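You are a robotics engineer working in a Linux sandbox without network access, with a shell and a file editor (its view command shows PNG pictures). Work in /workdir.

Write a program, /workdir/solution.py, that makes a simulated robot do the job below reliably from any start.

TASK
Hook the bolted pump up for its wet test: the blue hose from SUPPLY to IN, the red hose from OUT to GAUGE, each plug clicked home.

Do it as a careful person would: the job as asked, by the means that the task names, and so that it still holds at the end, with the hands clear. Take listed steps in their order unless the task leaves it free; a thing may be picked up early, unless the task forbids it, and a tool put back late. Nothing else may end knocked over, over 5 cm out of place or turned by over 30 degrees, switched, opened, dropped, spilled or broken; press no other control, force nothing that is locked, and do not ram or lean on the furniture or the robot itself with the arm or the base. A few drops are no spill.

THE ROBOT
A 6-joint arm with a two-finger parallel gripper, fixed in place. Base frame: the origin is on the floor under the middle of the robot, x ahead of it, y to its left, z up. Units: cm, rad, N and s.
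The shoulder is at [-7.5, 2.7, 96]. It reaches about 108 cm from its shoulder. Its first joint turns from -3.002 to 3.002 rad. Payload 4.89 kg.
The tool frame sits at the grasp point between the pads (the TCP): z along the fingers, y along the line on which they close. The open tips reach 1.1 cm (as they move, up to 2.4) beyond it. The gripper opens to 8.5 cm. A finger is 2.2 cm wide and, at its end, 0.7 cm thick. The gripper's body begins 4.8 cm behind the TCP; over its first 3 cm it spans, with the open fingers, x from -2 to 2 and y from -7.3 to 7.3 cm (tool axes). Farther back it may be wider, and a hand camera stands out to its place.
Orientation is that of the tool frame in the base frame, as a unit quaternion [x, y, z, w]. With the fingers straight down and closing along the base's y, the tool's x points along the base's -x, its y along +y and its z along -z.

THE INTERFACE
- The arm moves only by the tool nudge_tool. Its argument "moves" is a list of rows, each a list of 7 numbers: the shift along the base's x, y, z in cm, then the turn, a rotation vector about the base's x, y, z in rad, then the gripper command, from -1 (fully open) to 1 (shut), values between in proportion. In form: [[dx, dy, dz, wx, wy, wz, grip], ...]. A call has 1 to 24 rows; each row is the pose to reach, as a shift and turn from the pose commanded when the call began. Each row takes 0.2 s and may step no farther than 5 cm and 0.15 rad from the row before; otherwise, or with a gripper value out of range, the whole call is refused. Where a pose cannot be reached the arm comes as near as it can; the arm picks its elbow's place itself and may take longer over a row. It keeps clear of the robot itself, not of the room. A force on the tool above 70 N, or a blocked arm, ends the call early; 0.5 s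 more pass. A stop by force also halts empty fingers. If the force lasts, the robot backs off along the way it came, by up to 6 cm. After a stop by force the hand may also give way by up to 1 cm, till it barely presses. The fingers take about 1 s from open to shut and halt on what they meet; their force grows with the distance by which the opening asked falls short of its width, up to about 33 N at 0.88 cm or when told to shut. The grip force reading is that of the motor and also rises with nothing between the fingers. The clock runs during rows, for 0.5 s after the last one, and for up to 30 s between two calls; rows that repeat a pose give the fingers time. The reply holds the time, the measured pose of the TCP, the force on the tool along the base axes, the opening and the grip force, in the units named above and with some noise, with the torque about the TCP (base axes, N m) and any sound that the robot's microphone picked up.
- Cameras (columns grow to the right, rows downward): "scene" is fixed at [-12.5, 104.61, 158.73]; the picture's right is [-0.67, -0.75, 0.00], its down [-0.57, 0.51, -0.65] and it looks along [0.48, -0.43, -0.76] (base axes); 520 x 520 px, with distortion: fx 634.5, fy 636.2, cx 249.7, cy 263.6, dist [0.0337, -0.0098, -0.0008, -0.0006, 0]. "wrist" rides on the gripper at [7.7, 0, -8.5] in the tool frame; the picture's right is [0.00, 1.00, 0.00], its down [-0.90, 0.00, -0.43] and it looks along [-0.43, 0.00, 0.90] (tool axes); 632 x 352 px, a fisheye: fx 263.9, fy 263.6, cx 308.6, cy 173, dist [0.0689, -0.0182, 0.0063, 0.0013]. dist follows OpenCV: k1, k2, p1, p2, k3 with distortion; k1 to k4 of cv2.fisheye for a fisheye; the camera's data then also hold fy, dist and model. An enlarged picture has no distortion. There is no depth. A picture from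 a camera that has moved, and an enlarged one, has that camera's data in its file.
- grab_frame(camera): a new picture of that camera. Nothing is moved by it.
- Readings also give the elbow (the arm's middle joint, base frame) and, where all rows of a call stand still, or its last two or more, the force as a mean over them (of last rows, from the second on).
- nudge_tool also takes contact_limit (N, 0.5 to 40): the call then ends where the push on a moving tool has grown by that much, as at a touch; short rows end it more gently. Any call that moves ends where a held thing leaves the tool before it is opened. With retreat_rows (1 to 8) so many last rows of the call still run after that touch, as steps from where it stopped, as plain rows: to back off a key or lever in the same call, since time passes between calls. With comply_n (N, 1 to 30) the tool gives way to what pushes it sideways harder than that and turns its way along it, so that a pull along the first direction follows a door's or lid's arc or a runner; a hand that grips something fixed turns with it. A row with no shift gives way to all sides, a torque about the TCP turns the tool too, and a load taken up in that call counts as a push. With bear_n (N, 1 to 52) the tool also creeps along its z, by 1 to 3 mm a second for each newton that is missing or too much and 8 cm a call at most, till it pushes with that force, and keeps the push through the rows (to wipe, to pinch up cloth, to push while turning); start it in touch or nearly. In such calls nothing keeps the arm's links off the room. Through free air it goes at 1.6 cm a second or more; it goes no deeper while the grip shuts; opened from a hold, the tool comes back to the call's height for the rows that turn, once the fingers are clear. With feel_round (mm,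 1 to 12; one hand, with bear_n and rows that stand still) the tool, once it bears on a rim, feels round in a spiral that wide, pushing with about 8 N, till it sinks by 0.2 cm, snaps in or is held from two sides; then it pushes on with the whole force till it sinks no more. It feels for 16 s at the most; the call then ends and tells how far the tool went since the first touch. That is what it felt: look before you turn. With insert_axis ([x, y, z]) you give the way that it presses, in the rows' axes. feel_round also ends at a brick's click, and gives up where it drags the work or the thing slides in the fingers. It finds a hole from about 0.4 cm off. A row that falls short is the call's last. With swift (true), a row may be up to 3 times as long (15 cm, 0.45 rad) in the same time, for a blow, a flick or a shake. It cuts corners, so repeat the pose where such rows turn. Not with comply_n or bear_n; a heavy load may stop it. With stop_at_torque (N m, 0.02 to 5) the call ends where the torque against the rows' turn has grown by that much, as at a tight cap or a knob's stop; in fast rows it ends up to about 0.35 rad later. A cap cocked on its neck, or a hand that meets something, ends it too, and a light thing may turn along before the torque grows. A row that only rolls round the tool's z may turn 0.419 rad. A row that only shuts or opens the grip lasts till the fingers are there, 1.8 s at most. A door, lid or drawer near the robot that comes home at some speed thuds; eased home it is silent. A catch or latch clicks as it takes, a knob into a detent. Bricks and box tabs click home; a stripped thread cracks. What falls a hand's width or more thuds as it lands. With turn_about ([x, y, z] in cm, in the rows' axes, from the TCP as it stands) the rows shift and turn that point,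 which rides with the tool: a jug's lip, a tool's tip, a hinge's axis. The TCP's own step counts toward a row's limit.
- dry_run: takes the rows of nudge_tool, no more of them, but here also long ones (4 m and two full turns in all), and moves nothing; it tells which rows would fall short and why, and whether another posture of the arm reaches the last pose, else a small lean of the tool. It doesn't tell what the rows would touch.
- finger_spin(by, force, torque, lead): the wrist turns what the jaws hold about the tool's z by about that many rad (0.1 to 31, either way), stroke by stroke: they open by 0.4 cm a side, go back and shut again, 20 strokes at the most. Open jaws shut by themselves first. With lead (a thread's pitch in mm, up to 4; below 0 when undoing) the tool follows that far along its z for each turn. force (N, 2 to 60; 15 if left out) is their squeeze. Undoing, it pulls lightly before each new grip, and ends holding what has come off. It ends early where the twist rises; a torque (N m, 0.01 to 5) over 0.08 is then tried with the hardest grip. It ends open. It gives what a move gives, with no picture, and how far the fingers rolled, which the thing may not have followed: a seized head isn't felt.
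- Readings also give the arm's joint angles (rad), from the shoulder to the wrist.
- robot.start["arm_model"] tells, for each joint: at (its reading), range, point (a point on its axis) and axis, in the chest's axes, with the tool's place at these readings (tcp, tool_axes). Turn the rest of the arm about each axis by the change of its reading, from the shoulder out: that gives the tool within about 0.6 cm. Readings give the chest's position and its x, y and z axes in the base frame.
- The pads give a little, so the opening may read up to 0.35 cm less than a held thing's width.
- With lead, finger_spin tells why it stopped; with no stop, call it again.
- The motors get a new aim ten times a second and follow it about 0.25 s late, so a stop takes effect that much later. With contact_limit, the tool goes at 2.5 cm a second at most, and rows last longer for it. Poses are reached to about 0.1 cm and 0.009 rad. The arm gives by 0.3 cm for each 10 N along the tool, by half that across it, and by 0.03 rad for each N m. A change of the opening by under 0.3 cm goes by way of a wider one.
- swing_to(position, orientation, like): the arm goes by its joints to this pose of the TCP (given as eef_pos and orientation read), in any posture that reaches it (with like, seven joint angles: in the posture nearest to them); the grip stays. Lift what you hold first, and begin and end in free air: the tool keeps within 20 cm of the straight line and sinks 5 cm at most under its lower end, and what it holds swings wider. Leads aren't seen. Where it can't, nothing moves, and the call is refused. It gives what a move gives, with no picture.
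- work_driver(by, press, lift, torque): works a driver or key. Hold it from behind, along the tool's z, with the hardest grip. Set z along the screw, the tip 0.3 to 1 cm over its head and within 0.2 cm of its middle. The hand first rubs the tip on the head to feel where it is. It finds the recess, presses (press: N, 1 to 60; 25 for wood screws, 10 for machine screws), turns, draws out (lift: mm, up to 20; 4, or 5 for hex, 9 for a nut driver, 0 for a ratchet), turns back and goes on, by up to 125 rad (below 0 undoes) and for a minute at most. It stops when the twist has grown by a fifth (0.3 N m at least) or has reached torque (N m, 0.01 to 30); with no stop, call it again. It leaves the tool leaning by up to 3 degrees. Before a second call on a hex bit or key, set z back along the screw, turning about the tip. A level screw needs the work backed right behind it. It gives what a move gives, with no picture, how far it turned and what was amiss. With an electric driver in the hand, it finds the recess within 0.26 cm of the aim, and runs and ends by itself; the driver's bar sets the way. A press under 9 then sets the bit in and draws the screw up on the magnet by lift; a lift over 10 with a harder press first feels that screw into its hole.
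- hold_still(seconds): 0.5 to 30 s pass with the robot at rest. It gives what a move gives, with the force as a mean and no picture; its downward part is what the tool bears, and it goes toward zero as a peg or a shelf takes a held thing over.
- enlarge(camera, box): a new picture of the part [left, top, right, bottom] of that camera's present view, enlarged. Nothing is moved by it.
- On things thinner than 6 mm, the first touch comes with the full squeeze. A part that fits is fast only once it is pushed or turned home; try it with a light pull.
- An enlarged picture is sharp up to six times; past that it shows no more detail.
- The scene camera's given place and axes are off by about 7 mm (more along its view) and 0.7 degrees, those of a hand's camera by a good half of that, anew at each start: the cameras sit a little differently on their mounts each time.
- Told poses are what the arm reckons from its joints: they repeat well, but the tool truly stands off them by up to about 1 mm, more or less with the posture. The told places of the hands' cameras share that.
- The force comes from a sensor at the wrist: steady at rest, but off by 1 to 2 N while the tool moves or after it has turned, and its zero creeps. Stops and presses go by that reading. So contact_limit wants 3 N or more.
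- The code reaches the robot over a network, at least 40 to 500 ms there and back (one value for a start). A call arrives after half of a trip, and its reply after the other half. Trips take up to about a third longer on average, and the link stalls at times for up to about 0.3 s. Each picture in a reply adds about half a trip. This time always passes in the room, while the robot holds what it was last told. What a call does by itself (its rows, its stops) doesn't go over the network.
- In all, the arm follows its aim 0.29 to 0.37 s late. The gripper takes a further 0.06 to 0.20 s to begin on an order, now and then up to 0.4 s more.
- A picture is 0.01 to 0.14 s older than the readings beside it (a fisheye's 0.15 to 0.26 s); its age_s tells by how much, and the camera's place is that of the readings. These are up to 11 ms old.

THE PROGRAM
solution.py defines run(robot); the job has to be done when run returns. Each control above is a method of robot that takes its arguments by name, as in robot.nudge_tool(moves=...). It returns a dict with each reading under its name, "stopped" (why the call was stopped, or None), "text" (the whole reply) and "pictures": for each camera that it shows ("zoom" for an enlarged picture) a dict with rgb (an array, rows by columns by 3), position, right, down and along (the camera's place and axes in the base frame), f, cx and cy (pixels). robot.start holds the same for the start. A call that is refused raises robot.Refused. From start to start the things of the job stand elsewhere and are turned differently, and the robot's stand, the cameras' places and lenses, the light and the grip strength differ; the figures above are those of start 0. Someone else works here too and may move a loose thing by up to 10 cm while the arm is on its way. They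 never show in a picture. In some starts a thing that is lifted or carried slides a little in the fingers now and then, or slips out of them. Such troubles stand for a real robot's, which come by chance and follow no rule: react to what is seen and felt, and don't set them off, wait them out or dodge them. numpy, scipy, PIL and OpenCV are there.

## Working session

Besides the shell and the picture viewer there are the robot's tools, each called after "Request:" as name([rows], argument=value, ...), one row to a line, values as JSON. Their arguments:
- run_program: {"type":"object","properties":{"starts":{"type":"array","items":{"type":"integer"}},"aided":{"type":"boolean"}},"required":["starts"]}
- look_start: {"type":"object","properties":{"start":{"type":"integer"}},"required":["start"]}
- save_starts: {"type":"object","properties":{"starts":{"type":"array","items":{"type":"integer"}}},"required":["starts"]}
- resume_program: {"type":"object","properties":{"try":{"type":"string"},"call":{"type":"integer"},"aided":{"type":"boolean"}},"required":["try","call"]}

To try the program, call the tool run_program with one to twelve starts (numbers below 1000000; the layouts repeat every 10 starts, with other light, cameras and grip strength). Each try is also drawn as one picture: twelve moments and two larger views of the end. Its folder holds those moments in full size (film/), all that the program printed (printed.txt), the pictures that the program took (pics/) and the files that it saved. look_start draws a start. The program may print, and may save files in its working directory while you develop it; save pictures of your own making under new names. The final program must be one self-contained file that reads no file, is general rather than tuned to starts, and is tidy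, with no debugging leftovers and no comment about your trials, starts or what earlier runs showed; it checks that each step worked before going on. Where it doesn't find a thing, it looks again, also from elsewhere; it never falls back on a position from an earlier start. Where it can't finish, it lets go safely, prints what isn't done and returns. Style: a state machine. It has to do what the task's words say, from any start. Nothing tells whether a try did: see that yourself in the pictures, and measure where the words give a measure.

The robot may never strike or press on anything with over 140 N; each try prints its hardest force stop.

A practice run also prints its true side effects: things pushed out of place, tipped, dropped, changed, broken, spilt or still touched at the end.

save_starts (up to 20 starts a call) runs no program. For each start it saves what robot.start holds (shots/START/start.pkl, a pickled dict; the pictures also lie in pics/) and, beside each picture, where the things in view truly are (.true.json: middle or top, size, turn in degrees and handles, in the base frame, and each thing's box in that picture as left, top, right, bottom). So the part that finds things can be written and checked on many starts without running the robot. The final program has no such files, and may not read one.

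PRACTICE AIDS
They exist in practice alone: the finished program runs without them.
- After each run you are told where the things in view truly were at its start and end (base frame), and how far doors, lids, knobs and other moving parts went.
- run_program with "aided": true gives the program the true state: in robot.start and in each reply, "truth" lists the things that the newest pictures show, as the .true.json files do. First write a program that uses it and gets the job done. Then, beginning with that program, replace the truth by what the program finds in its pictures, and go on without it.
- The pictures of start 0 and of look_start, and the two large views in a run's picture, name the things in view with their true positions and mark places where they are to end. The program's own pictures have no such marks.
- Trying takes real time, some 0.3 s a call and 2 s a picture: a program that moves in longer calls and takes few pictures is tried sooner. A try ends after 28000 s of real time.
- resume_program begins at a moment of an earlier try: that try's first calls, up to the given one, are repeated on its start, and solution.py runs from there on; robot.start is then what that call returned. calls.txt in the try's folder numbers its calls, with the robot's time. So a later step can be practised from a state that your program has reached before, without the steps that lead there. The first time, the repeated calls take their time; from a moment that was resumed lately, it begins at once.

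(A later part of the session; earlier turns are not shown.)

Request:
run_program(starts=[30,31,32,33,34,35,36,37,38,39], aided=true)

```text
start 30: the program ran to its end; ended at 404 s after 188 calls; force stops 0; side effects: none; picture: runs/056_start30/film.png
truly, at the start (base frame, cm): blue test hose middle [26.5, 46.8, 74.5]; blue hose plug middle [23.0, 57.8, 74.8], turned 7.0 degrees; blue hose plug middle [31.0, 57.5, 74.8], turned 8.0 degrees; red test hose middle [25.3, 88.4, 74.5]; red hose plug middle [23.4, 77.0, 74.8], turned 21.0 degrees; red hose plug middle [31.3, 78.5, 74.8], turned 21.0 degrees; piston middle [37.0, 12.4, 74.8], turned -90.0 degrees
truly, at the end (base frame, cm): blue test hose middle [41.5, 55.9, 96.3]; blue hose plug middle [41.0, 47.3, 85.9], turned 59.0 degrees; blue hose plug middle [41.0, 64.1, 85.9], turned -3.0 degrees; red test hose middle [41.6, 86.4, 96.3]; red hose plug middle [41.0, 94.7, 85.9], turned 171.0 degrees; red hose plug middle [41.0, 77.9, 85.9], turned -139.0 degrees; piston middle [37.0, 12.4, 74.8], turned -90.0 degrees; wobble plate middle [28.0, 6.0, 74.6], turned -90.0 degrees
[226.9] relay ('red', 'OUT')

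start 31: the program ran to its end; ended at 548 s after 308 calls; force stops 0; side effects: none; picture: runs/056_start31/film.png
truly, at the start (base frame, cm): blue test hose middle [34.0, 33.1, 74.5]; blue hose plug middle [27.3, 40.8, 74.8], turned 48.0 degrees; blue hose plug middle [33.8, 45.5, 74.8], turned 50.0 degrees; red test hose middle [22.1, 74.0, 74.5]; red hose plug middle [22.8, 62.5, 74.8], turned 34.0 degrees; red hose plug middle [30.1, 65.7, 74.8], turned 34.0 degrees; valve plate middle [48.7, -5.0, 74.7], turned -90.0 degrees; piston middle [37.0, 2.4, 74.8], turned -90.0 degrees
truly, at the end (base frame, cm): blue test hose middle [34.0, 33.1, 74.5]; blue hose plug middle [27.3, 40.8, 74.8], turned 48.0 degrees; blue hose plug middle [33.8, 45.5, 74.8], turned 50.0 degrees; red test hose middle [22.1, 74.0, 74.5]; red hose plug middle [22.8, 62.5, 74.8], turned 34.0 degrees; red hose plug middle [30.1, 65.7, 74.8], turned 34.0 degrees; hook-up chart middle [74.6, 57.4, 87.3], turned -92.0 degrees
SURVEY: the sockets were not found
SURVEY: the sockets were not found
SURVEY: the sockets were not found
SURVEY: the sockets were not found
SURVEY: the sockets were not found
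SURVEY: the sockets were not found
SURVEY: the sockets were not found
SURVEY: the sockets were not found
SURVEY: the sockets were not found
SURVEY: the sockets were not found
SURVEY: the sockets were not found
SURVEY: the sockets were not found
SURVEY: the sockets were not found
SURVEY: the sockets were not found
blue plug in SUPPLY: NOT DONE
blue plug in IN: NOT DONE
red plug in OUT: NOT DONE
red plug in GAUGE: NOT DONE

start 32: the program ran to its end; ended at 362 s after 178 calls; force stops 0; side effects: none; picture: runs/056_start32/film.png
truly, at the start (base frame, cm): blue test hose middle [37.9, 38.7, 74.5]; blue hose plug middle [30.7, 47.5, 74.8], turned 37.0 degrees; blue hose plug middle [38.1, 50.4, 74.8], turned 38.0 degrees; red test hose middle [36.7, 89.4, 74.5]; red hose plug middle [28.9, 80.8, 74.8], turned -12.0 degrees; red hose plug middle [36.3, 77.8, 74.8], turned -12.0 degrees; piston middle [42.0, 7.4, 74.8], turned -90.0 degrees; piston middle [42.0, 2.7, 74.8], turned -90.0 degrees; valve plate middle [53.7, 0.0, 74.7], turned -90.0 degrees; wobble plate middle [33.0, 1.0, 74.6], turned -90.0 degrees
truly, at the end (base frame, cm): blue test hose middle [46.7, 50.5, 96.2]; blue hose plug middle [46.0, 42.3, 85.9], turned 57.0 degrees; blue hose plug middle [46.0, 59.1, 85.9], turned -13.0 degrees; red test hose middle [46.5, 81.4, 96.3]; red hose plug middle [46.0, 89.7, 85.9], turned 178.0 degrees; red hose plug middle [46.0, 72.9, 85.9], turned -139.0 degrees; piston middle [42.0, 7.4, 74.8], turned -90.0 degrees; piston middle [42.0, 2.7, 74.8], turned -90.0 degrees; wobble plate middle [33.0, 1.0, 74.6], turned -90.0 degrees
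[203.6] relay ('red', 'OUT')

start 33: the program ran to its end; ended at 457 s after 308 calls; force stops 0; side effects: none; picture: runs/056_start33/film.png
truly, at the start (base frame, cm): blue test hose middle [31.6, 48.8, 74.5]; blue hose plug middle [23.0, 56.7, 74.8], turned 37.0 degrees; blue hose plug middle [30.1, 60.3, 74.8], turned 38.0 degrees; red test hose middle [29.5, 80.7, 74.5]; red hose plug middle [22.3, 71.6, 74.8], turned -8.0 degrees; red hose plug middle [29.9, 69.1, 74.8], turned -8.0 degrees; piston middle [37.0, 7.4, 74.8], turned -90.0 degrees; valve plate middle [48.7, 0.0, 74.7], turned -90.0 degrees; piston middle [37.0, 2.7, 74.8], turned -90.0 degrees
truly, at the end (base frame, cm): blue test hose middle [31.6, 48.8, 74.5]; blue hose plug middle [23.0, 56.7, 74.8], turned 37.0 degrees; blue hose plug middle [30.1, 60.3, 74.8], turned 38.0 degrees; red test hose middle [29.5, 80.7, 74.5]; red hose plug middle [22.3, 71.6, 74.8], turned -8.0 degrees; red hose plug middle [29.9, 69.1, 74.8], turned -8.0 degrees; hook-up chart middle [75.8, 73.4, 87.3], turned -93.0 degrees
SURVEY: the sockets were not found
SURVEY: the sockets were not found
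SURVEY: the sockets were not found
SURVEY: the sockets were not found
SURVEY: the sockets were not found
SURVEY: the sockets were not found
SURVEY: the sockets were not found
SURVEY: the sockets were not found
SURVEY: the sockets were not found
SURVEY: the sockets were not found
SURVEY: the sockets were not found
SURVEY: the sockets were not found
SURVEY: the sockets were not found
SURVEY: the sockets were not found
blue plug in SUPPLY: NOT DONE
blue plug in IN: NOT DONE
red plug in OUT: NOT DONE
red plug in GAUGE: NOT DONE

start 34: the program ran to its end; ended at 386 s after 161 calls; force stops 0; side effects: none; picture: runs/056_start34/film.png
truly, at the start (base frame, cm): blue test hose middle [31.1, 32.8, 74.5]; blue hose plug middle [26.9, 43.6, 74.8], turned 11.0 degrees; blue hose plug middle [34.9, 43.8, 74.8], turned 12.0 degrees; red test hose middle [28.7, 77.5, 74.5]; red hose plug middle [23.6, 67.1, 74.8], turned 4.0 degrees; red hose plug middle [31.5, 66.2, 74.8], turned 4.0 degrees
truly, at the end (base frame, cm): blue test hose middle [41.4, 45.8, 96.3]; blue hose plug middle [41.0, 37.3, 85.9], turned 32.0 degrees; blue hose plug middle [41.0, 54.1, 85.9], turned 1.0 degrees; red test hose middle [41.6, 76.4, 96.3]; red hose plug middle [41.0, 84.7, 85.9], turned 172.0 degrees; red hose plug middle [41.0, 67.9, 85.9], turned -140.0 degrees

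start 35: the program ran to its end; ended at 421 s after 190 calls; force stops 0; side effects: none; picture: runs/056_start35/film.png
truly, at the start (base frame, cm): blue test hose middle [27.0, 49.2, 74.5]; blue hose plug middle [28.6, 60.6, 74.8], turned -20.0 degrees; blue hose plug middle [35.6, 56.9, 74.8], turned -17.0 degrees; red test hose middle [29.2, 88.7, 74.5]; red hose plug middle [26.3, 77.5, 74.8], turned 16.0 degrees; red hose plug middle [34.2, 78.3, 74.8], turned 16.0 degrees
truly, at the end (base frame, cm): blue test hose middle [46.6, 55.9, 96.3]; blue hose plug middle [46.0, 47.3, 85.9], turned 55.0 degrees; blue hose plug middle [46.0, 64.1, 85.9], turned 2.0 degrees; red test hose middle [46.5, 86.3, 96.3]; red hose plug middle [46.0, 94.7, 85.9], turned 176.0 degrees; red hose plug middle [46.0, 77.9, 85.9], turned -139.0 degrees
[241.7] relay ('red', 'OUT')

start 36: the program ran to its end; ended at 411 s after 193 calls; force stops 0; side effects: none; picture: runs/056_start36/film.png
truly, at the start (base frame, cm): blue test hose middle [37.1, 47.8, 74.5]; blue hose plug middle [31.4, 58.0, 74.8], turned 19.0 degrees; blue hose plug middle [39.3, 59.2, 74.8], turned 20.0 degrees; red test hose middle [36.2, 90.7, 74.5]; red hose plug middle [36.5, 79.1, 74.8], turned 32.0 degrees; red hose plug middle [43.9, 82.1, 74.8], turned 32.0 degrees; piston middle [47.0, 2.4, 74.8], turned -90.0 degrees
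truly, at the end (base frame, cm): blue test hose middle [51.3, 45.9, 96.3]; blue hose plug middle [51.0, 37.3, 85.9], turned 52.0 degrees; blue hose plug middle [51.0, 54.1, 85.9], turned 9.0 degrees; red test hose middle [51.5, 76.3, 96.3]; red hose plug middle [51.0, 84.7, 85.9], turned 145.0 degrees; red hose plug middle [50.9, 67.9, 85.9], turned -134.0 degrees
CARRY: the fingers hold no plug: they are 0.77 cm apart
[252.1] relay ('red', 'OUT')

start 37: the program ran to its end; ended at 400 s after 171 calls; force stops 0; side effects: none; picture: runs/056_start37/film.png
truly, at the start (base frame, cm): blue test hose middle [42.1, 27.8, 74.5]; blue hose plug middle [36.3, 37.4, 74.8], turned 11.0 degrees; blue hose plug middle [44.0, 39.6, 74.8], turned 26.0 degrees; red test hose middle [33.6, 90.3, 74.5]; red hose plug middle [34.2, 78.7, 74.8], turned 33.0 degrees; red hose plug middle [41.5, 81.9, 74.8], turned 34.0 degrees
truly, at the end (base frame, cm): blue test hose middle [51.5, 45.9, 96.3]; blue hose plug middle [51.0, 37.3, 85.9], turned 59.0 degrees; blue hose plug middle [51.0, 54.1, 85.9], turned 0.0 degrees; red test hose middle [51.5, 76.4, 96.3]; red hose plug middle [51.0, 84.7, 85.9], turned -177.0 degrees; red hose plug middle [51.0, 67.9, 85.9], turned -135.0 degrees
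[229.4] relay ('red', 'OUT')

start 38: the program ran to its end; ended at 391 s after 179 calls; force stops 0; side effects: none; picture: runs/056_start38/film.png
truly, at the start (base frame, cm): blue test hose middle [46.6, 28.4, 74.5]; blue hose plug middle [41.4, 38.8, 74.8], turned 16.0 degrees; blue hose plug middle [49.4, 39.7, 74.8], turned 17.0 degrees; red test hose middle [39.2, 82.9, 74.5]; red hose plug middle [41.1, 71.4, 74.8], turned 40.0 degrees; red hose plug middle [48.1, 75.4, 74.8], turned 40.0 degrees
truly, at the end (base frame, cm): blue test hose middle [56.5, 45.8, 96.3]; blue hose plug middle [56.0, 37.3, 85.9], turned 54.0 degrees; blue hose plug middle [56.0, 54.1, 85.9], turned 4.0 degrees; red test hose middle [56.7, 76.3, 96.3]; red hose plug middle [56.0, 84.7, 85.9], turned 166.0 degrees; red hose plug middle [56.0, 67.9, 85.9], turned -130.0 degrees; piston middle [52.0, 2.4, 74.8], turned -90.0 degrees; piston middle [52.0, -2.3, 74.8], turned -90.0 degrees
[220.4] relay ('red', 'OUT')

start 39: the program ran to its end; ended at 440 s after 180 calls; force stops 0; side effects: none; picture: runs/056_start39/film.png
truly, at the start (base frame, cm): blue test hose middle [31.0, 35.6, 74.5]; blue hose plug middle [26.9, 46.4, 74.8], turned 10.0 degrees; blue hose plug middle [34.9, 46.5, 74.8], turned 11.0 degrees; red test hose middle [30.6, 84.0, 74.5]; red hose plug middle [27.6, 72.8, 74.8], turned 15.0 degrees; red hose plug middle [35.5, 73.5, 74.8], turned 16.0 degrees
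truly, at the end (base frame, cm): blue test hose middle [46.5, 45.8, 96.3]; blue hose plug middle [46.0, 37.3, 85.9], turned 59.0 degrees; blue hose plug middle [46.0, 54.1, 85.9], turned 1.0 degrees; red test hose middle [46.4, 76.3, 96.3]; red hose plug middle [46.0, 84.7, 85.9], turned 178.0 degrees; red hose plug middle [46.0, 67.9, 85.9], turned -134.0 degrees
[266.5] relay ('red', 'OUT')
```

```bash
cd /workdir && cat src/b_view.py src/c_sockets.py; ls runs/056_start31/pics | head -30; ls runs/056_start31/pics | wc -l; cat mont.py
```

```text
# ---------------------------------------------------------------- pictures

class View:
    """An enlarged (distortion-free) picture with the pose of its camera."""

    def __init__(self, picture, mount_error=np.zeros(6)):
        self.rgb = np.asarray(picture["rgb"], np.float32)
        self.f = picture["f"]
        self.centre = np.array([picture["cx"], picture["cy"]])
        self.told_position = np.array(picture["position"], float)
        self.told_axes = frame(picture["along"], picture["right"])
        self.correct(mount_error)

    def correct(self, mount_error):
        """Allow for the shift and turn (camera axes) by which the camera sits off its told place."""
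        self.position = self.told_position + self.told_axes @ mount_error[:3]
        self.axes = self.told_axes @ turn(mount_error[3:])

    def depth(self, points):
        return (points - self.position) @ self.axes[:, 2]

    def project(self, points):
        local = (points - self.position) @ self.axes
        return self.centre + self.f * local[..., :2] / np.maximum(local[..., 2:], 1e-3)

    def rays(self, pixels):
        flat = (np.asarray(pixels, float) - self.centre) / self.f
        return unit(flat @ self.axes[:, :2].T + self.axes[:, 2])

    def on_level(self, pixels, z):
        rays = self.rays(pixels)
        return self.position + rays * (z - self.position[2]) / np.minimum(rays[..., 2:], -1e-3)

    def contains(self, pixels, margin=0.0):
        size = np.array(self.rgb.shape[1::-1]) - 1
        return np.all((pixels >= margin) & (pixels <= size - margin), axis=-1)


def sample(image, pixels):
    """Values of an image at an array of (column, row) places; zero outside it."""
    grid = np.clip(pixels, -1e4, 1e4).astype(np.float32).reshape(pixels.shape[0], -1, 2)
    values = cv2.remap(image, grid, None, cv2.INTER_LINEAR, borderMode=cv2.BORDER_CONSTANT)
    return values.reshape(pixels.shape[:-1] + image.shape[2:])


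def blur(image, sigma):
    return cv2.GaussianBlur(image, (0, 0), sigma)


def peaks(score, threshold, size):
    """(column, row) of the local maxima of a score image, best first."""
    top = (score > threshold) & (score == ndimage.maximum_filter(score, size))
    spots = cv2.connectedComponentsWithStats(top.astype(np.uint8))[3][1:]
    return sorted(spots, key=lambda s: -score[int(round(s[1])), int(round(s[0]))])


def meeting_point(origins, rays):
    """The point nearest to all rays, and by how much each ray misses it."""
    across = np.eye(3) - rays[:, :, None] * rays[:, None, :]
    point = np.linalg.lstsq(across.sum(0), np.einsum("nij,nj->i", across, origins), rcond=None)[0]
    return point, length(np.cross(point - origins, rays))


# ---------------------------------------------------------------- finding the sockets

def circle(count):
    angles = np.arange(count) * 2 * np.pi / count
    return np.column_stack([np.cos(angles), np.sin(angles), np.zeros(count)])


def socket_rays(view, z):
    """Rays to whatever looks like a level brass ring round a dark bore at about the height z."""
    per_cm, half = 12, 42
    corner = view.on_level(view.centre, z) - [half, half, 0]
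    steps = np.arange(2 * half * per_cm) / per_cm
    level = corner + np.stack(np.broadcast_arrays(steps[None, :], steps[:, None], 0.0), axis=-1)
    plan = blur(sample(view.rgb, view.project(level)), 0.7)
    red = plan[..., 0]
    warmth = (red - plan[..., 2]) / (red + 10)
    ring = np.zeros((2 * per_cm + 1,) * 2, np.uint8)
    cv2.circle(ring, (per_cm, per_cm), round(0.8 * per_cm), 1)
    dimmest = cv2.erode(red, ring)
    score = (dimmest - blur(red, 1.2)) / (dimmest + 20)
    score[cv2.erode(warmth, ring) < 0.2] = 0
    return [unit(corner + np.append(spot, 0) / per_cm - view.position)
            for spot in peaks(score, 0.2, 2 * per_cm)[:12]]


def socket_candidates(sightings, z):
    """Places near the height z where rays of several pictures meet, with the count of those rays."""
    if len(sightings) < 2:
        return []
    origins, rays = map(np.array, zip(*sightings))
    found = []
    for i, j in itertools.combinations(range(len(rays)), 2):
        if length(origins[i] - origins[j]) < 4:
            continue
        point, miss = meeting_point(origins[[i, j]], rays[[i, j]])
        if miss.max() < 0.4 and abs(point[2] - z) < 6:
            agree = length(np.cross(point - origins, rays)) < 0.5
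            found.append((meeting_point(origins[agree], rays[agree])[0], agree.sum()))
    distinct = []
    for point, votes in sorted(found, key=lambda f: -f[1]):
        if all(length(point - other) > 1.5 for other, _ in distinct):
            distinct.append((point, votes))
    return distinct


def socket_row(candidates):
    """Name the six sockets: three pairs (tank, pump, gauge stand) side by side at one height."""
    def pairs(span):
        return [(a, b) for a, b in itertools.permutations(candidates, 2)
                if np.cross(a[0], b[0])[2] > 0 and abs(length(b[0] - a[0]) - span) < 0.8]

    best, best_votes = None, 0
    for tank, pump, stand in itertools.product(pairs(MANIFOLD_SPAN), pairs(PUMP_SPAN), pairs(MANIFOLD_SPAN)):
        points, votes = map(np.array, zip(*tank, *pump, *stand))
        gaps = np.diff(points, axis=0)
        in_line = np.all(unit(gaps) @ unit(gaps[2]) > 0.85)
        side_by_side = all(11 < length(gap) < 26 for gap in gaps[1::2])
        if in_line and side_by_side and np.ptp(points[:, 2]) < 2 and votes.sum() > best_votes:
            best, best_votes = dict(zip(SOCKET_NAMES, points)), votes.sum()
    return best


def rim_of(view, guess):
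    """Where a close picture shows the middle of a socket's rim, with the distance that its size gives."""
    per_cm, half = 50, 2.6
    steps = np.arange(-half, half, 1 / per_cm)
    level = guess + np.stack(np.broadcast_arrays(steps[None, :], steps[:, None], 0.0), axis=-1)
    plan = blur(sample(blur(view.rgb, 0.8), view.project(level)), 1.0)
    ring = np.zeros((2 * per_cm + 1,) * 2, np.float32)
    cv2.circle(ring, (per_cm, per_cm), round(0.82 * per_cm), 1, round(0.28 * per_cm))
    mean, square = (cv2.filter2D(plan ** power, -1, ring / ring.sum()) for power in (1, 2))
    unevenness = np.sqrt(np.maximum(square - mean ** 2, 0).sum(-1))
    spots = peaks((mean - blur(plan, 0.15 * per_cm))[..., 1] / (unevenness + 6), 1.0, per_cm)
    if not spots:
        return None
    middle, radius = spots[0] / per_cm, SOCKET_RADIUS
    spokes = circle(120)[:, :2]
    for reach in (0.2, 0.1, 0.06):
        radii = radius + np.arange(-reach, reach, 0.01)
        profiles = sample(plan, (middle + spokes[:, None] * radii[:, None]) * per_cm)
        slope = length(ndimage.gaussian_filter1d(profiles, 1.5, axis=1, order=1, mode="nearest"))
        edge = middle + spokes * radii[slope.argmax(1), None]
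        fit = least_squares(lambda c: length(edge - c[:2]) - c[2], [*middle, radius], loss="cauchy", f_scale=0.015)
        middle, radius = fit.x[:2], fit.x[2]
    if np.mean(np.abs(fit.fun) < 0.025) < 0.6 or abs(radius / SOCKET_RADIUS - 1) > 0.15:
        return None
    seen = guess + np.append(middle - half, 0) - view.position
    return view.position + seen * SOCKET_RADIUS / radius


def adjust(sockets, sightings):
    """Fit the sockets' places and the camera's mounting error to sightings from many wrist angles.

    A sighting is (socket name, view, the rim's middle in that camera's axes).
    """
    def misfit(x):
        places = dict(zip(sockets, x[6:].reshape(-1, 3)))
        errors = [x[:3] / [0.4, 0.4, 1.0], x[3:6] / 0.006]
        errors += [(places[name] - sockets[name]) / 10 for name in sockets]
        for name, view, local in sightings:
            view.correct(x[:6])
            error = (places[name] - view.position) @ view.axes - local
            errors.append((error - 0.6 * unit(local) * (error @ unit(local))) / 0.05)
        return np.concatenate(errors)

    fit = least_squares(misfit, np.concatenate([np.zeros(6), *sockets.values()]), loss="soft_l1", f_scale=2.0)
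    return dict(zip(sockets, fit.x[6:].reshape(-1, 3))), fit.x[:6]


000_scene.json
000_scene.png
000_wrist.json
000_wrist.png
002_zoom.json
002_zoom.png
005_zoom.json
005_zoom.png
007_zoom.json
007_zoom.png
010_zoom.json
010_zoom.png
012_zoom.json
012_zoom.png
015_zoom.json
015_zoom.png
017_zoom.json
017_zoom.png
020_zoom.json
020_zoom.png
022_zoom.json
022_zoom.png
025_zoom.json
025_zoom.png
030_zoom.json
030_zoom.png
032_zoom.json
032_zoom.png
035_zoom.json
035_zoom.png
284
import sys,cv2,numpy as np
def mont(files,out,cols=3,h=480,w=None,label=True):
    ims=[]
    for f in files:
        im=cv2.imread(f) if isinstance(f,str) else f
        ww=w or h
        s=min(h/im.shape[0],ww/im.shape[1])
        im=cv2.resize(im,None,fx=s,fy=s,interpolation=cv2.INTER_AREA if s<1 else cv2.INTER_CUBIC)[:h,:ww]
        c=np.zeros((h,ww,3),np.uint8); c[:im.shape[0],:im.shape[1]]=im
        if label and isinstance(f,str): cv2.putText(c,f.replace('runs/','').replace('/pics','').replace('.png',''),(3,14),0,0.45,(0,255,255),1)
        ims.append(c)
    while len(ims)%cols: ims.append(np.zeros_like(ims[0]))
    cv2.imwrite(out,np.vstack([np.hstack(ims[i:i+cols]) for i in range(0,len(ims),cols)]))
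if __name__=='__main__':
    mont(sys.argv[5:],sys.argv[1],int(sys.argv[2]),int(sys.argv[3]),int(sys.argv[4]))
```

View /workdir/runs/056_start31/film.png

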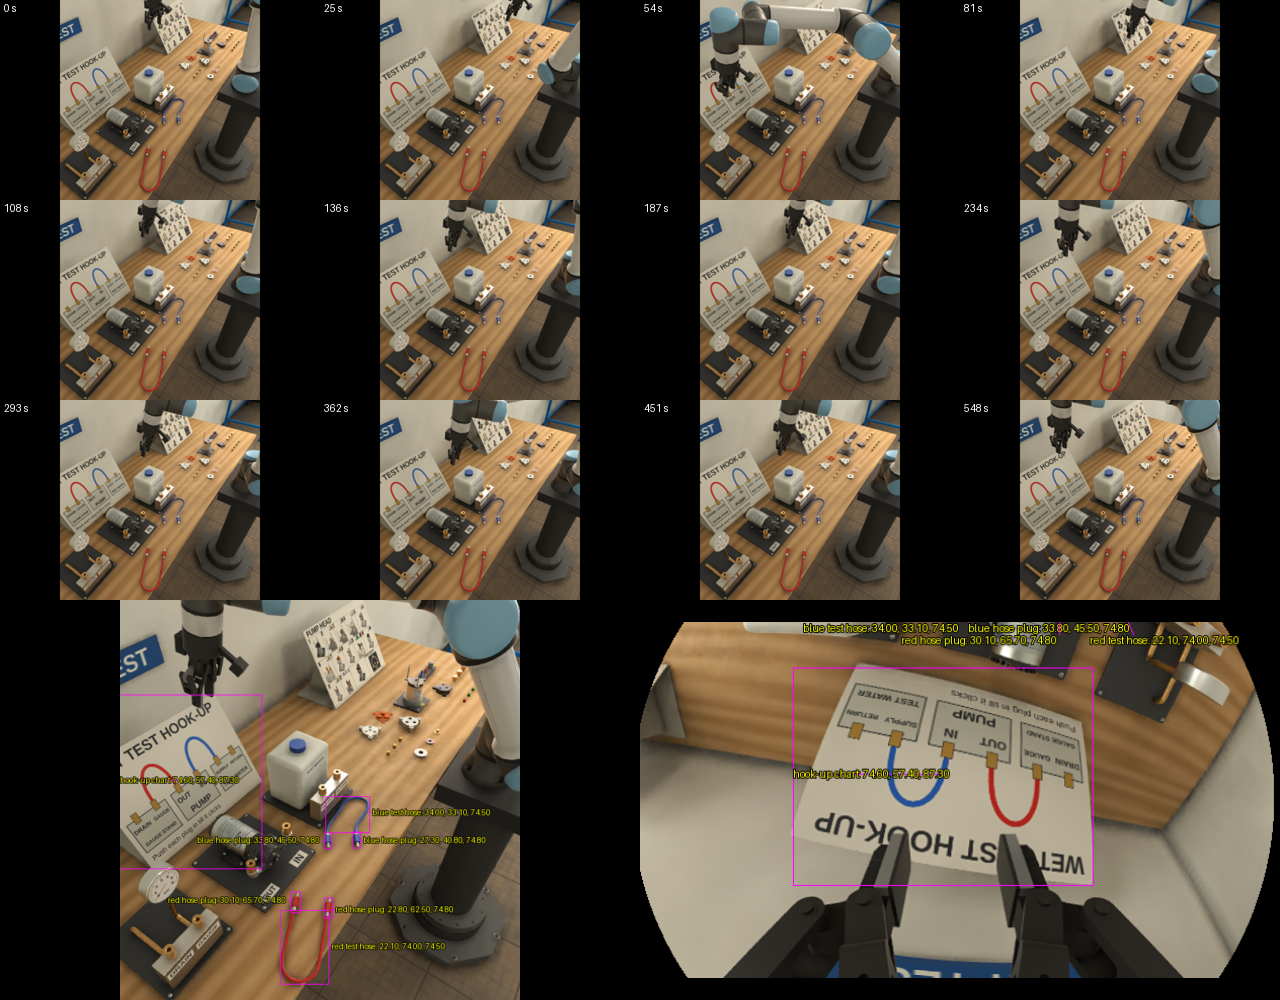

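```bash
cd /workdir && python mont.py v/m.png 3 420 420 $(ls runs/056_start31/pics/*zoom.png | head -6) $(ls runs/056_start33/pics/*zoom.png | head -6); cat devlib.py; cat runs/056_start31/pics/002_zoom.json
```

```text
import json,cv2,numpy as np,glob,pickle
exec(''.join(open(f).read() for f in sorted(glob.glob('/workdir/src/*.py'))))
np.set_printoptions(precision=2,suppress=True,linewidth=160)
def load(f,err=np.zeros(6)):
    c=json.load(open(f[:-4]+'.json'));c['rgb']=cv2.imread(f)[:,:,::-1].copy()
    return View(c,err)
def bgr(v): return np.ascontiguousarray(v.rgb[:,:,::-1]).astype(np.uint8)
from mont import mont
def mkview(d):
    v=View.__new__(View);v.__dict__.update(d);v.rgb=v.rgb.astype(np.float32);return v
def draw_plug(v,plug,im=None,col=(0,255,0)):
    im=bgr(v) if im is None else im
    P,W,O=plug_edges((v.position-plug[0])@plug[1])
    for u,o in zip(v.project(plug[0]+P@plug[1].T),O): cv2.circle(im,tuple(np.round(np.clip(u,-3000,3000)*16).astype(int)),24,col if o else (0,255,255),-1,cv2.LINE_AA,4)
    return im
{"position": [37.97, 16.19, 117.58], "right": [-0.1183, 0.993, -0.0], "down": [0.8648, 0.103, 0.4914], "along": [0.4879, 0.0581, -0.8709], "f": 359.3, "cx": 314.8, "cy": 381.0, "age_s": 0.161}
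```

View /workdir/v/m.png

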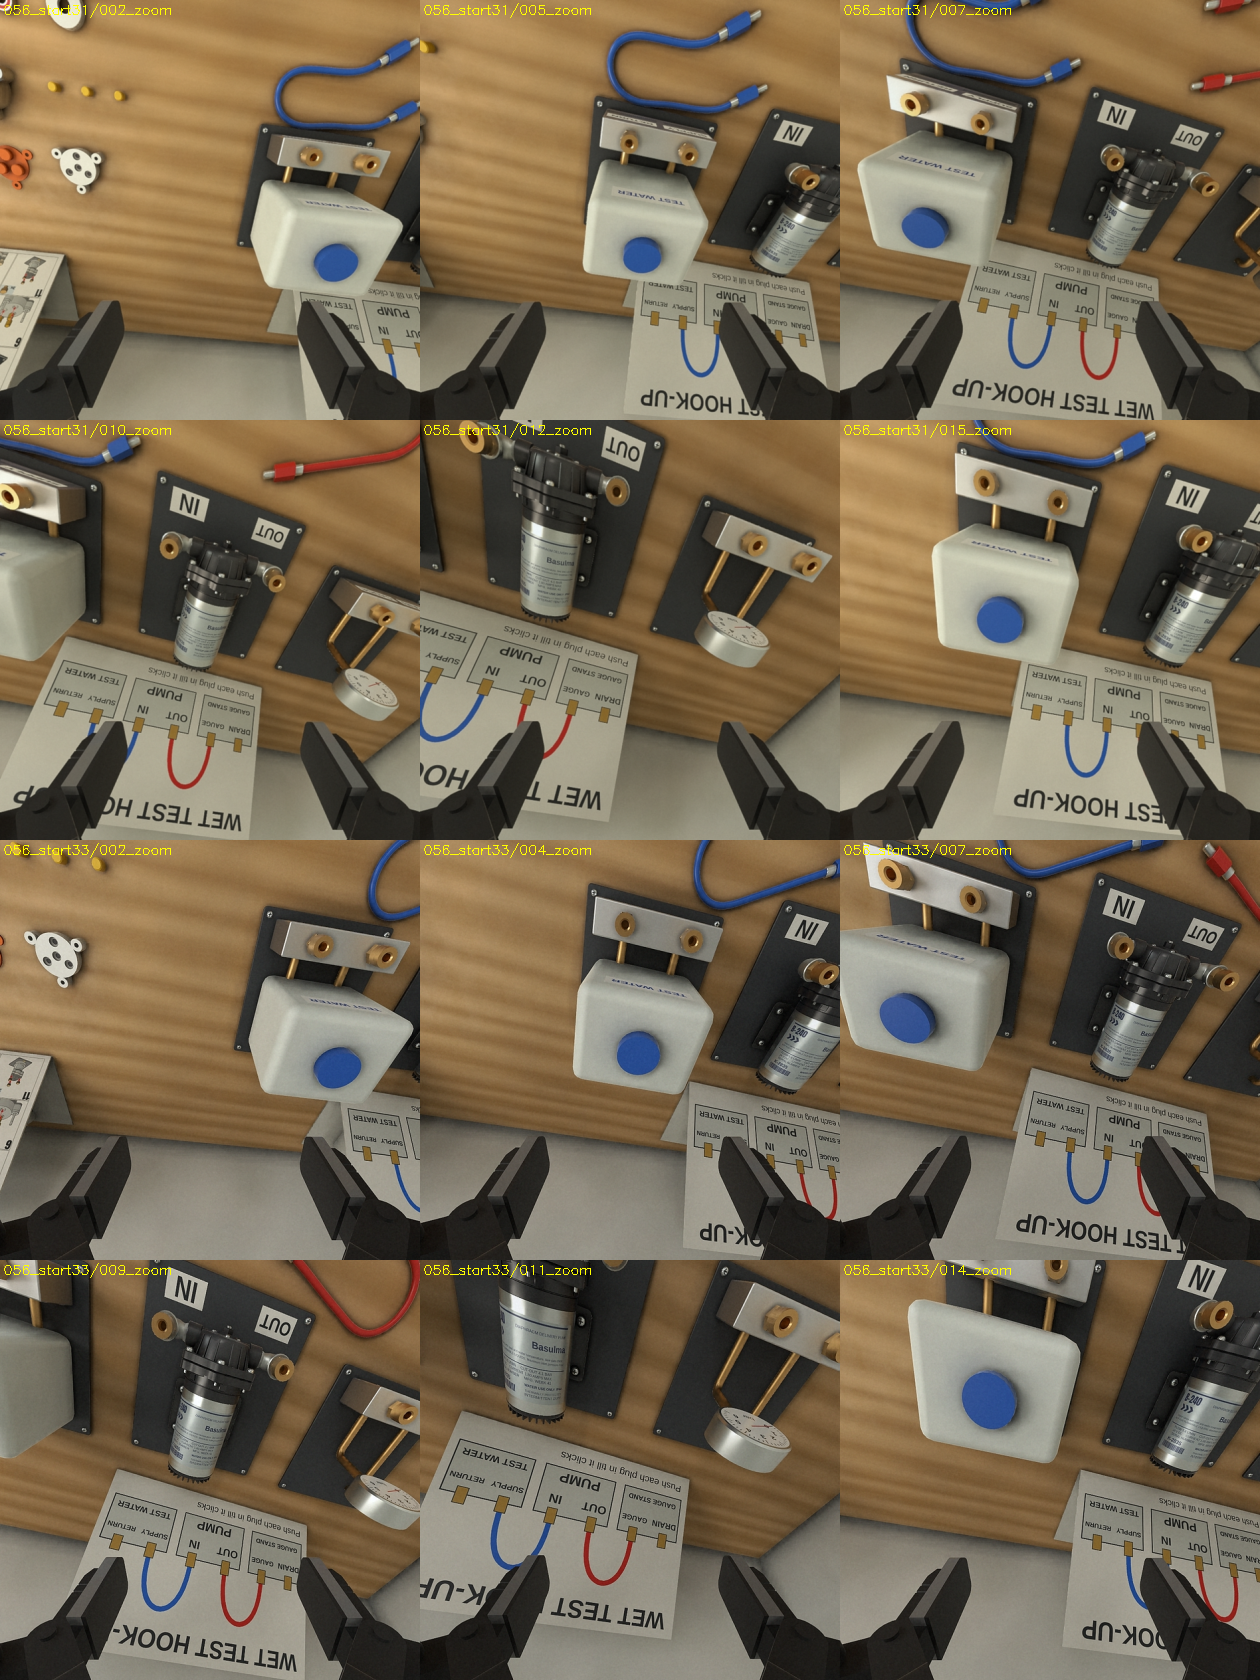

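Request:
save_starts(starts=[40,41,42,43,44,45,46,47,48,49,50,51,52,53,54,55,56,57,58,59])

```text
shots/40: start.pkl, pics/000_scene.true.json, pics/000_wrist.true.json
shots/41: start.pkl, pics/000_scene.true.json, pics/000_wrist.true.json
shots/42: start.pkl, pics/000_scene.true.json, pics/000_wrist.true.json
shots/43: start.pkl, pics/000_scene.true.json, pics/000_wrist.true.json
shots/44: start.pkl, pics/000_scene.true.json, pics/000_wrist.true.json
shots/45: start.pkl, pics/000_scene.true.json, pics/000_wrist.true.json
shots/46: start.pkl, pics/000_scene.true.json, pics/000_wrist.true.json
shots/47: start.pkl, pics/000_scene.true.json, pics/000_wrist.true.json
shots/48: start.pkl, pics/000_scene.true.json, pics/000_wrist.true.json
shots/49: start.pkl, pics/000_scene.true.json, pics/000_wrist.true.json
shots/50: start.pkl, pics/000_scene.true.json, pics/000_wrist.true.json
shots/51: start.pkl, pics/000_scene.true.json, pics/000_wrist.true.json
shots/52: start.pkl, pics/000_scene.true.json, pics/000_wrist.true.json
shots/53: start.pkl, pics/000_scene.true.json, pics/000_wrist.true.json
shots/54: start.pkl, pics/000_scene.true.json, pics/000_wrist.true.json
shots/55: start.pkl, pics/000_scene.true.json, pics/000_wrist.true.json
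shots/56: start.pkl, pics/000_scene.true.json, pics/000_wrist.true.json
shots/57: start.pkl, pics/000_scene.true.json, pics/000_wrist.true.json
shots/58: start.pkl, pics/000_scene.true.json, pics/000_wrist.true.json
shots/59: start.pkl, pics/000_scene.true.json, pics/000_wrist.true.json
```

Request:
save_starts(starts=[60,61,62,63,64,65,66,67,68,69,70,71,72,73,74,75,76,77,78,79])

```text
shots/60: start.pkl, pics/000_scene.true.json, pics/000_wrist.true.json
shots/61: start.pkl, pics/000_scene.true.json, pics/000_wrist.true.json
shots/62: start.pkl, pics/000_scene.true.json, pics/000_wrist.true.json
shots/63: start.pkl, pics/000_scene.true.json, pics/000_wrist.true.json
shots/64: start.pkl, pics/000_scene.true.json, pics/000_wrist.true.json
shots/65: start.pkl, pics/000_scene.true.json, pics/000_wrist.true.json
shots/66: start.pkl, pics/000_scene.true.json, pics/000_wrist.true.json
shots/67: start.pkl, pics/000_scene.true.json, pics/000_wrist.true.json
shots/68: start.pkl, pics/000_scene.true.json, pics/000_wrist.true.json
shots/69: start.pkl, pics/000_scene.true.json, pics/000_wrist.true.json
shots/70: start.pkl, pics/000_scene.true.json, pics/000_wrist.true.json
shots/71: start.pkl, pics/000_scene.true.json, pics/000_wrist.true.json
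shots/72: start.pkl, pics/000_scene.true.json, pics/000_wrist.true.json
shots/73: start.pkl, pics/000_scene.true.json, pics/000_wrist.true.json
shots/74: start.pkl, pics/000_scene.true.json, pics/000_wrist.true.json
shots/75: start.pkl, pics/000_scene.true.json, pics/000_wrist.true.json
shots/76: start.pkl, pics/000_scene.true.json, pics/000_wrist.true.json
shots/77: start.pkl, pics/000_scene.true.json, pics/000_wrist.true.json
shots/78: start.pkl, pics/000_scene.true.json, pics/000_wrist.true.json
shots/79: start.pkl, pics/000_scene.true.json, pics/000_wrist.true.json
```

Request:
save_starts(starts=[80,81,82,83,84,85,86,87,88,89,90,91,92,93,94,95,96,97,98,99])

```text
shots/80: start.pkl, pics/000_scene.true.json, pics/000_wrist.true.json
shots/81: start.pkl, pics/000_scene.true.json, pics/000_wrist.true.json
shots/82: start.pkl, pics/000_scene.true.json, pics/000_wrist.true.json
shots/83: start.pkl, pics/000_scene.true.json, pics/000_wrist.true.json
shots/84: start.pkl, pics/000_scene.true.json, pics/000_wrist.true.json
shots/85: start.pkl, pics/000_scene.true.json, pics/000_wrist.true.json
shots/86: start.pkl, pics/000_scene.true.json, pics/000_wrist.true.json
shots/87: start.pkl, pics/000_scene.true.json, pics/000_wrist.true.json
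shots/88: start.pkl, pics/000_scene.true.json, pics/000_wrist.true.json
shots/89: start.pkl, pics/000_scene.true.json, pics/000_wrist.true.json
shots/90: start.pkl, pics/000_scene.true.json, pics/000_wrist.true.json
shots/91: start.pkl, pics/000_scene.true.json, pics/000_wrist.true.json
shots/92: start.pkl, pics/000_scene.true.json, pics/000_wrist.true.json
shots/93: start.pkl, pics/000_scene.true.json, pics/000_wrist.true.json
shots/94: start.pkl, pics/000_scene.true.json, pics/000_wrist.true.json
shots/95: start.pkl, pics/000_scene.true.json, pics/000_wrist.true.json
shots/96: start.pkl, pics/000_scene.true.json, pics/000_wrist.true.json
shots/97: start.pkl, pics/000_scene.true.json, pics/000_wrist.true.json
shots/98: start.pkl, pics/000_scene.true.json, pics/000_wrist.true.json
shots/99: start.pkl, pics/000_scene.true.json, pics/000_wrist.true.json
```

Request:
save_starts(starts=[20,21,22,23,24,25,26,27,28,29,30,31,32,33,34,35,36,37,38,39])

```text
shots/20: start.pkl, pics/000_scene.true.json, pics/000_wrist.true.json
shots/21: start.pkl, pics/000_scene.true.json, pics/000_wrist.true.json
shots/22: start.pkl, pics/000_scene.true.json, pics/000_wrist.true.json
shots/23: start.pkl, pics/000_scene.true.json, pics/000_wrist.true.json
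shots/24: start.pkl, pics/000_scene.true.json, pics/000_wrist.true.json
shots/25: start.pkl, pics/000_scene.true.json, pics/000_wrist.true.json
shots/26: start.pkl, pics/000_scene.true.json, pics/000_wrist.true.json
shots/27: start.pkl, pics/000_scene.true.json, pics/000_wrist.true.json
shots/28: start.pkl, pics/000_scene.true.json, pics/000_wrist.true.json
shots/29: start.pkl, pics/000_scene.true.json, pics/000_wrist.true.json
shots/30: start.pkl, pics/000_scene.true.json, pics/000_wrist.true.json
shots/31: start.pkl, pics/000_scene.true.json, pics/000_wrist.true.json
shots/32: start.pkl, pics/000_scene.true.json, pics/000_wrist.true.json
shots/33: start.pkl, pics/000_scene.true.json, pics/000_wrist.true.json
shots/34: start.pkl, pics/000_scene.true.json, pics/000_wrist.true.json
shots/35: start.pkl, pics/000_scene.true.json, pics/000_wrist.true.json
shots/36: start.pkl, pics/000_scene.true.json, pics/000_wrist.true.json
shots/37: start.pkl, pics/000_scene.true.json, pics/000_wrist.true.json
shots/38: start.pkl, pics/000_scene.true.json, pics/000_wrist.true.json
shots/39: start.pkl, pics/000_scene.true.json, pics/000_wrist.true.json
```

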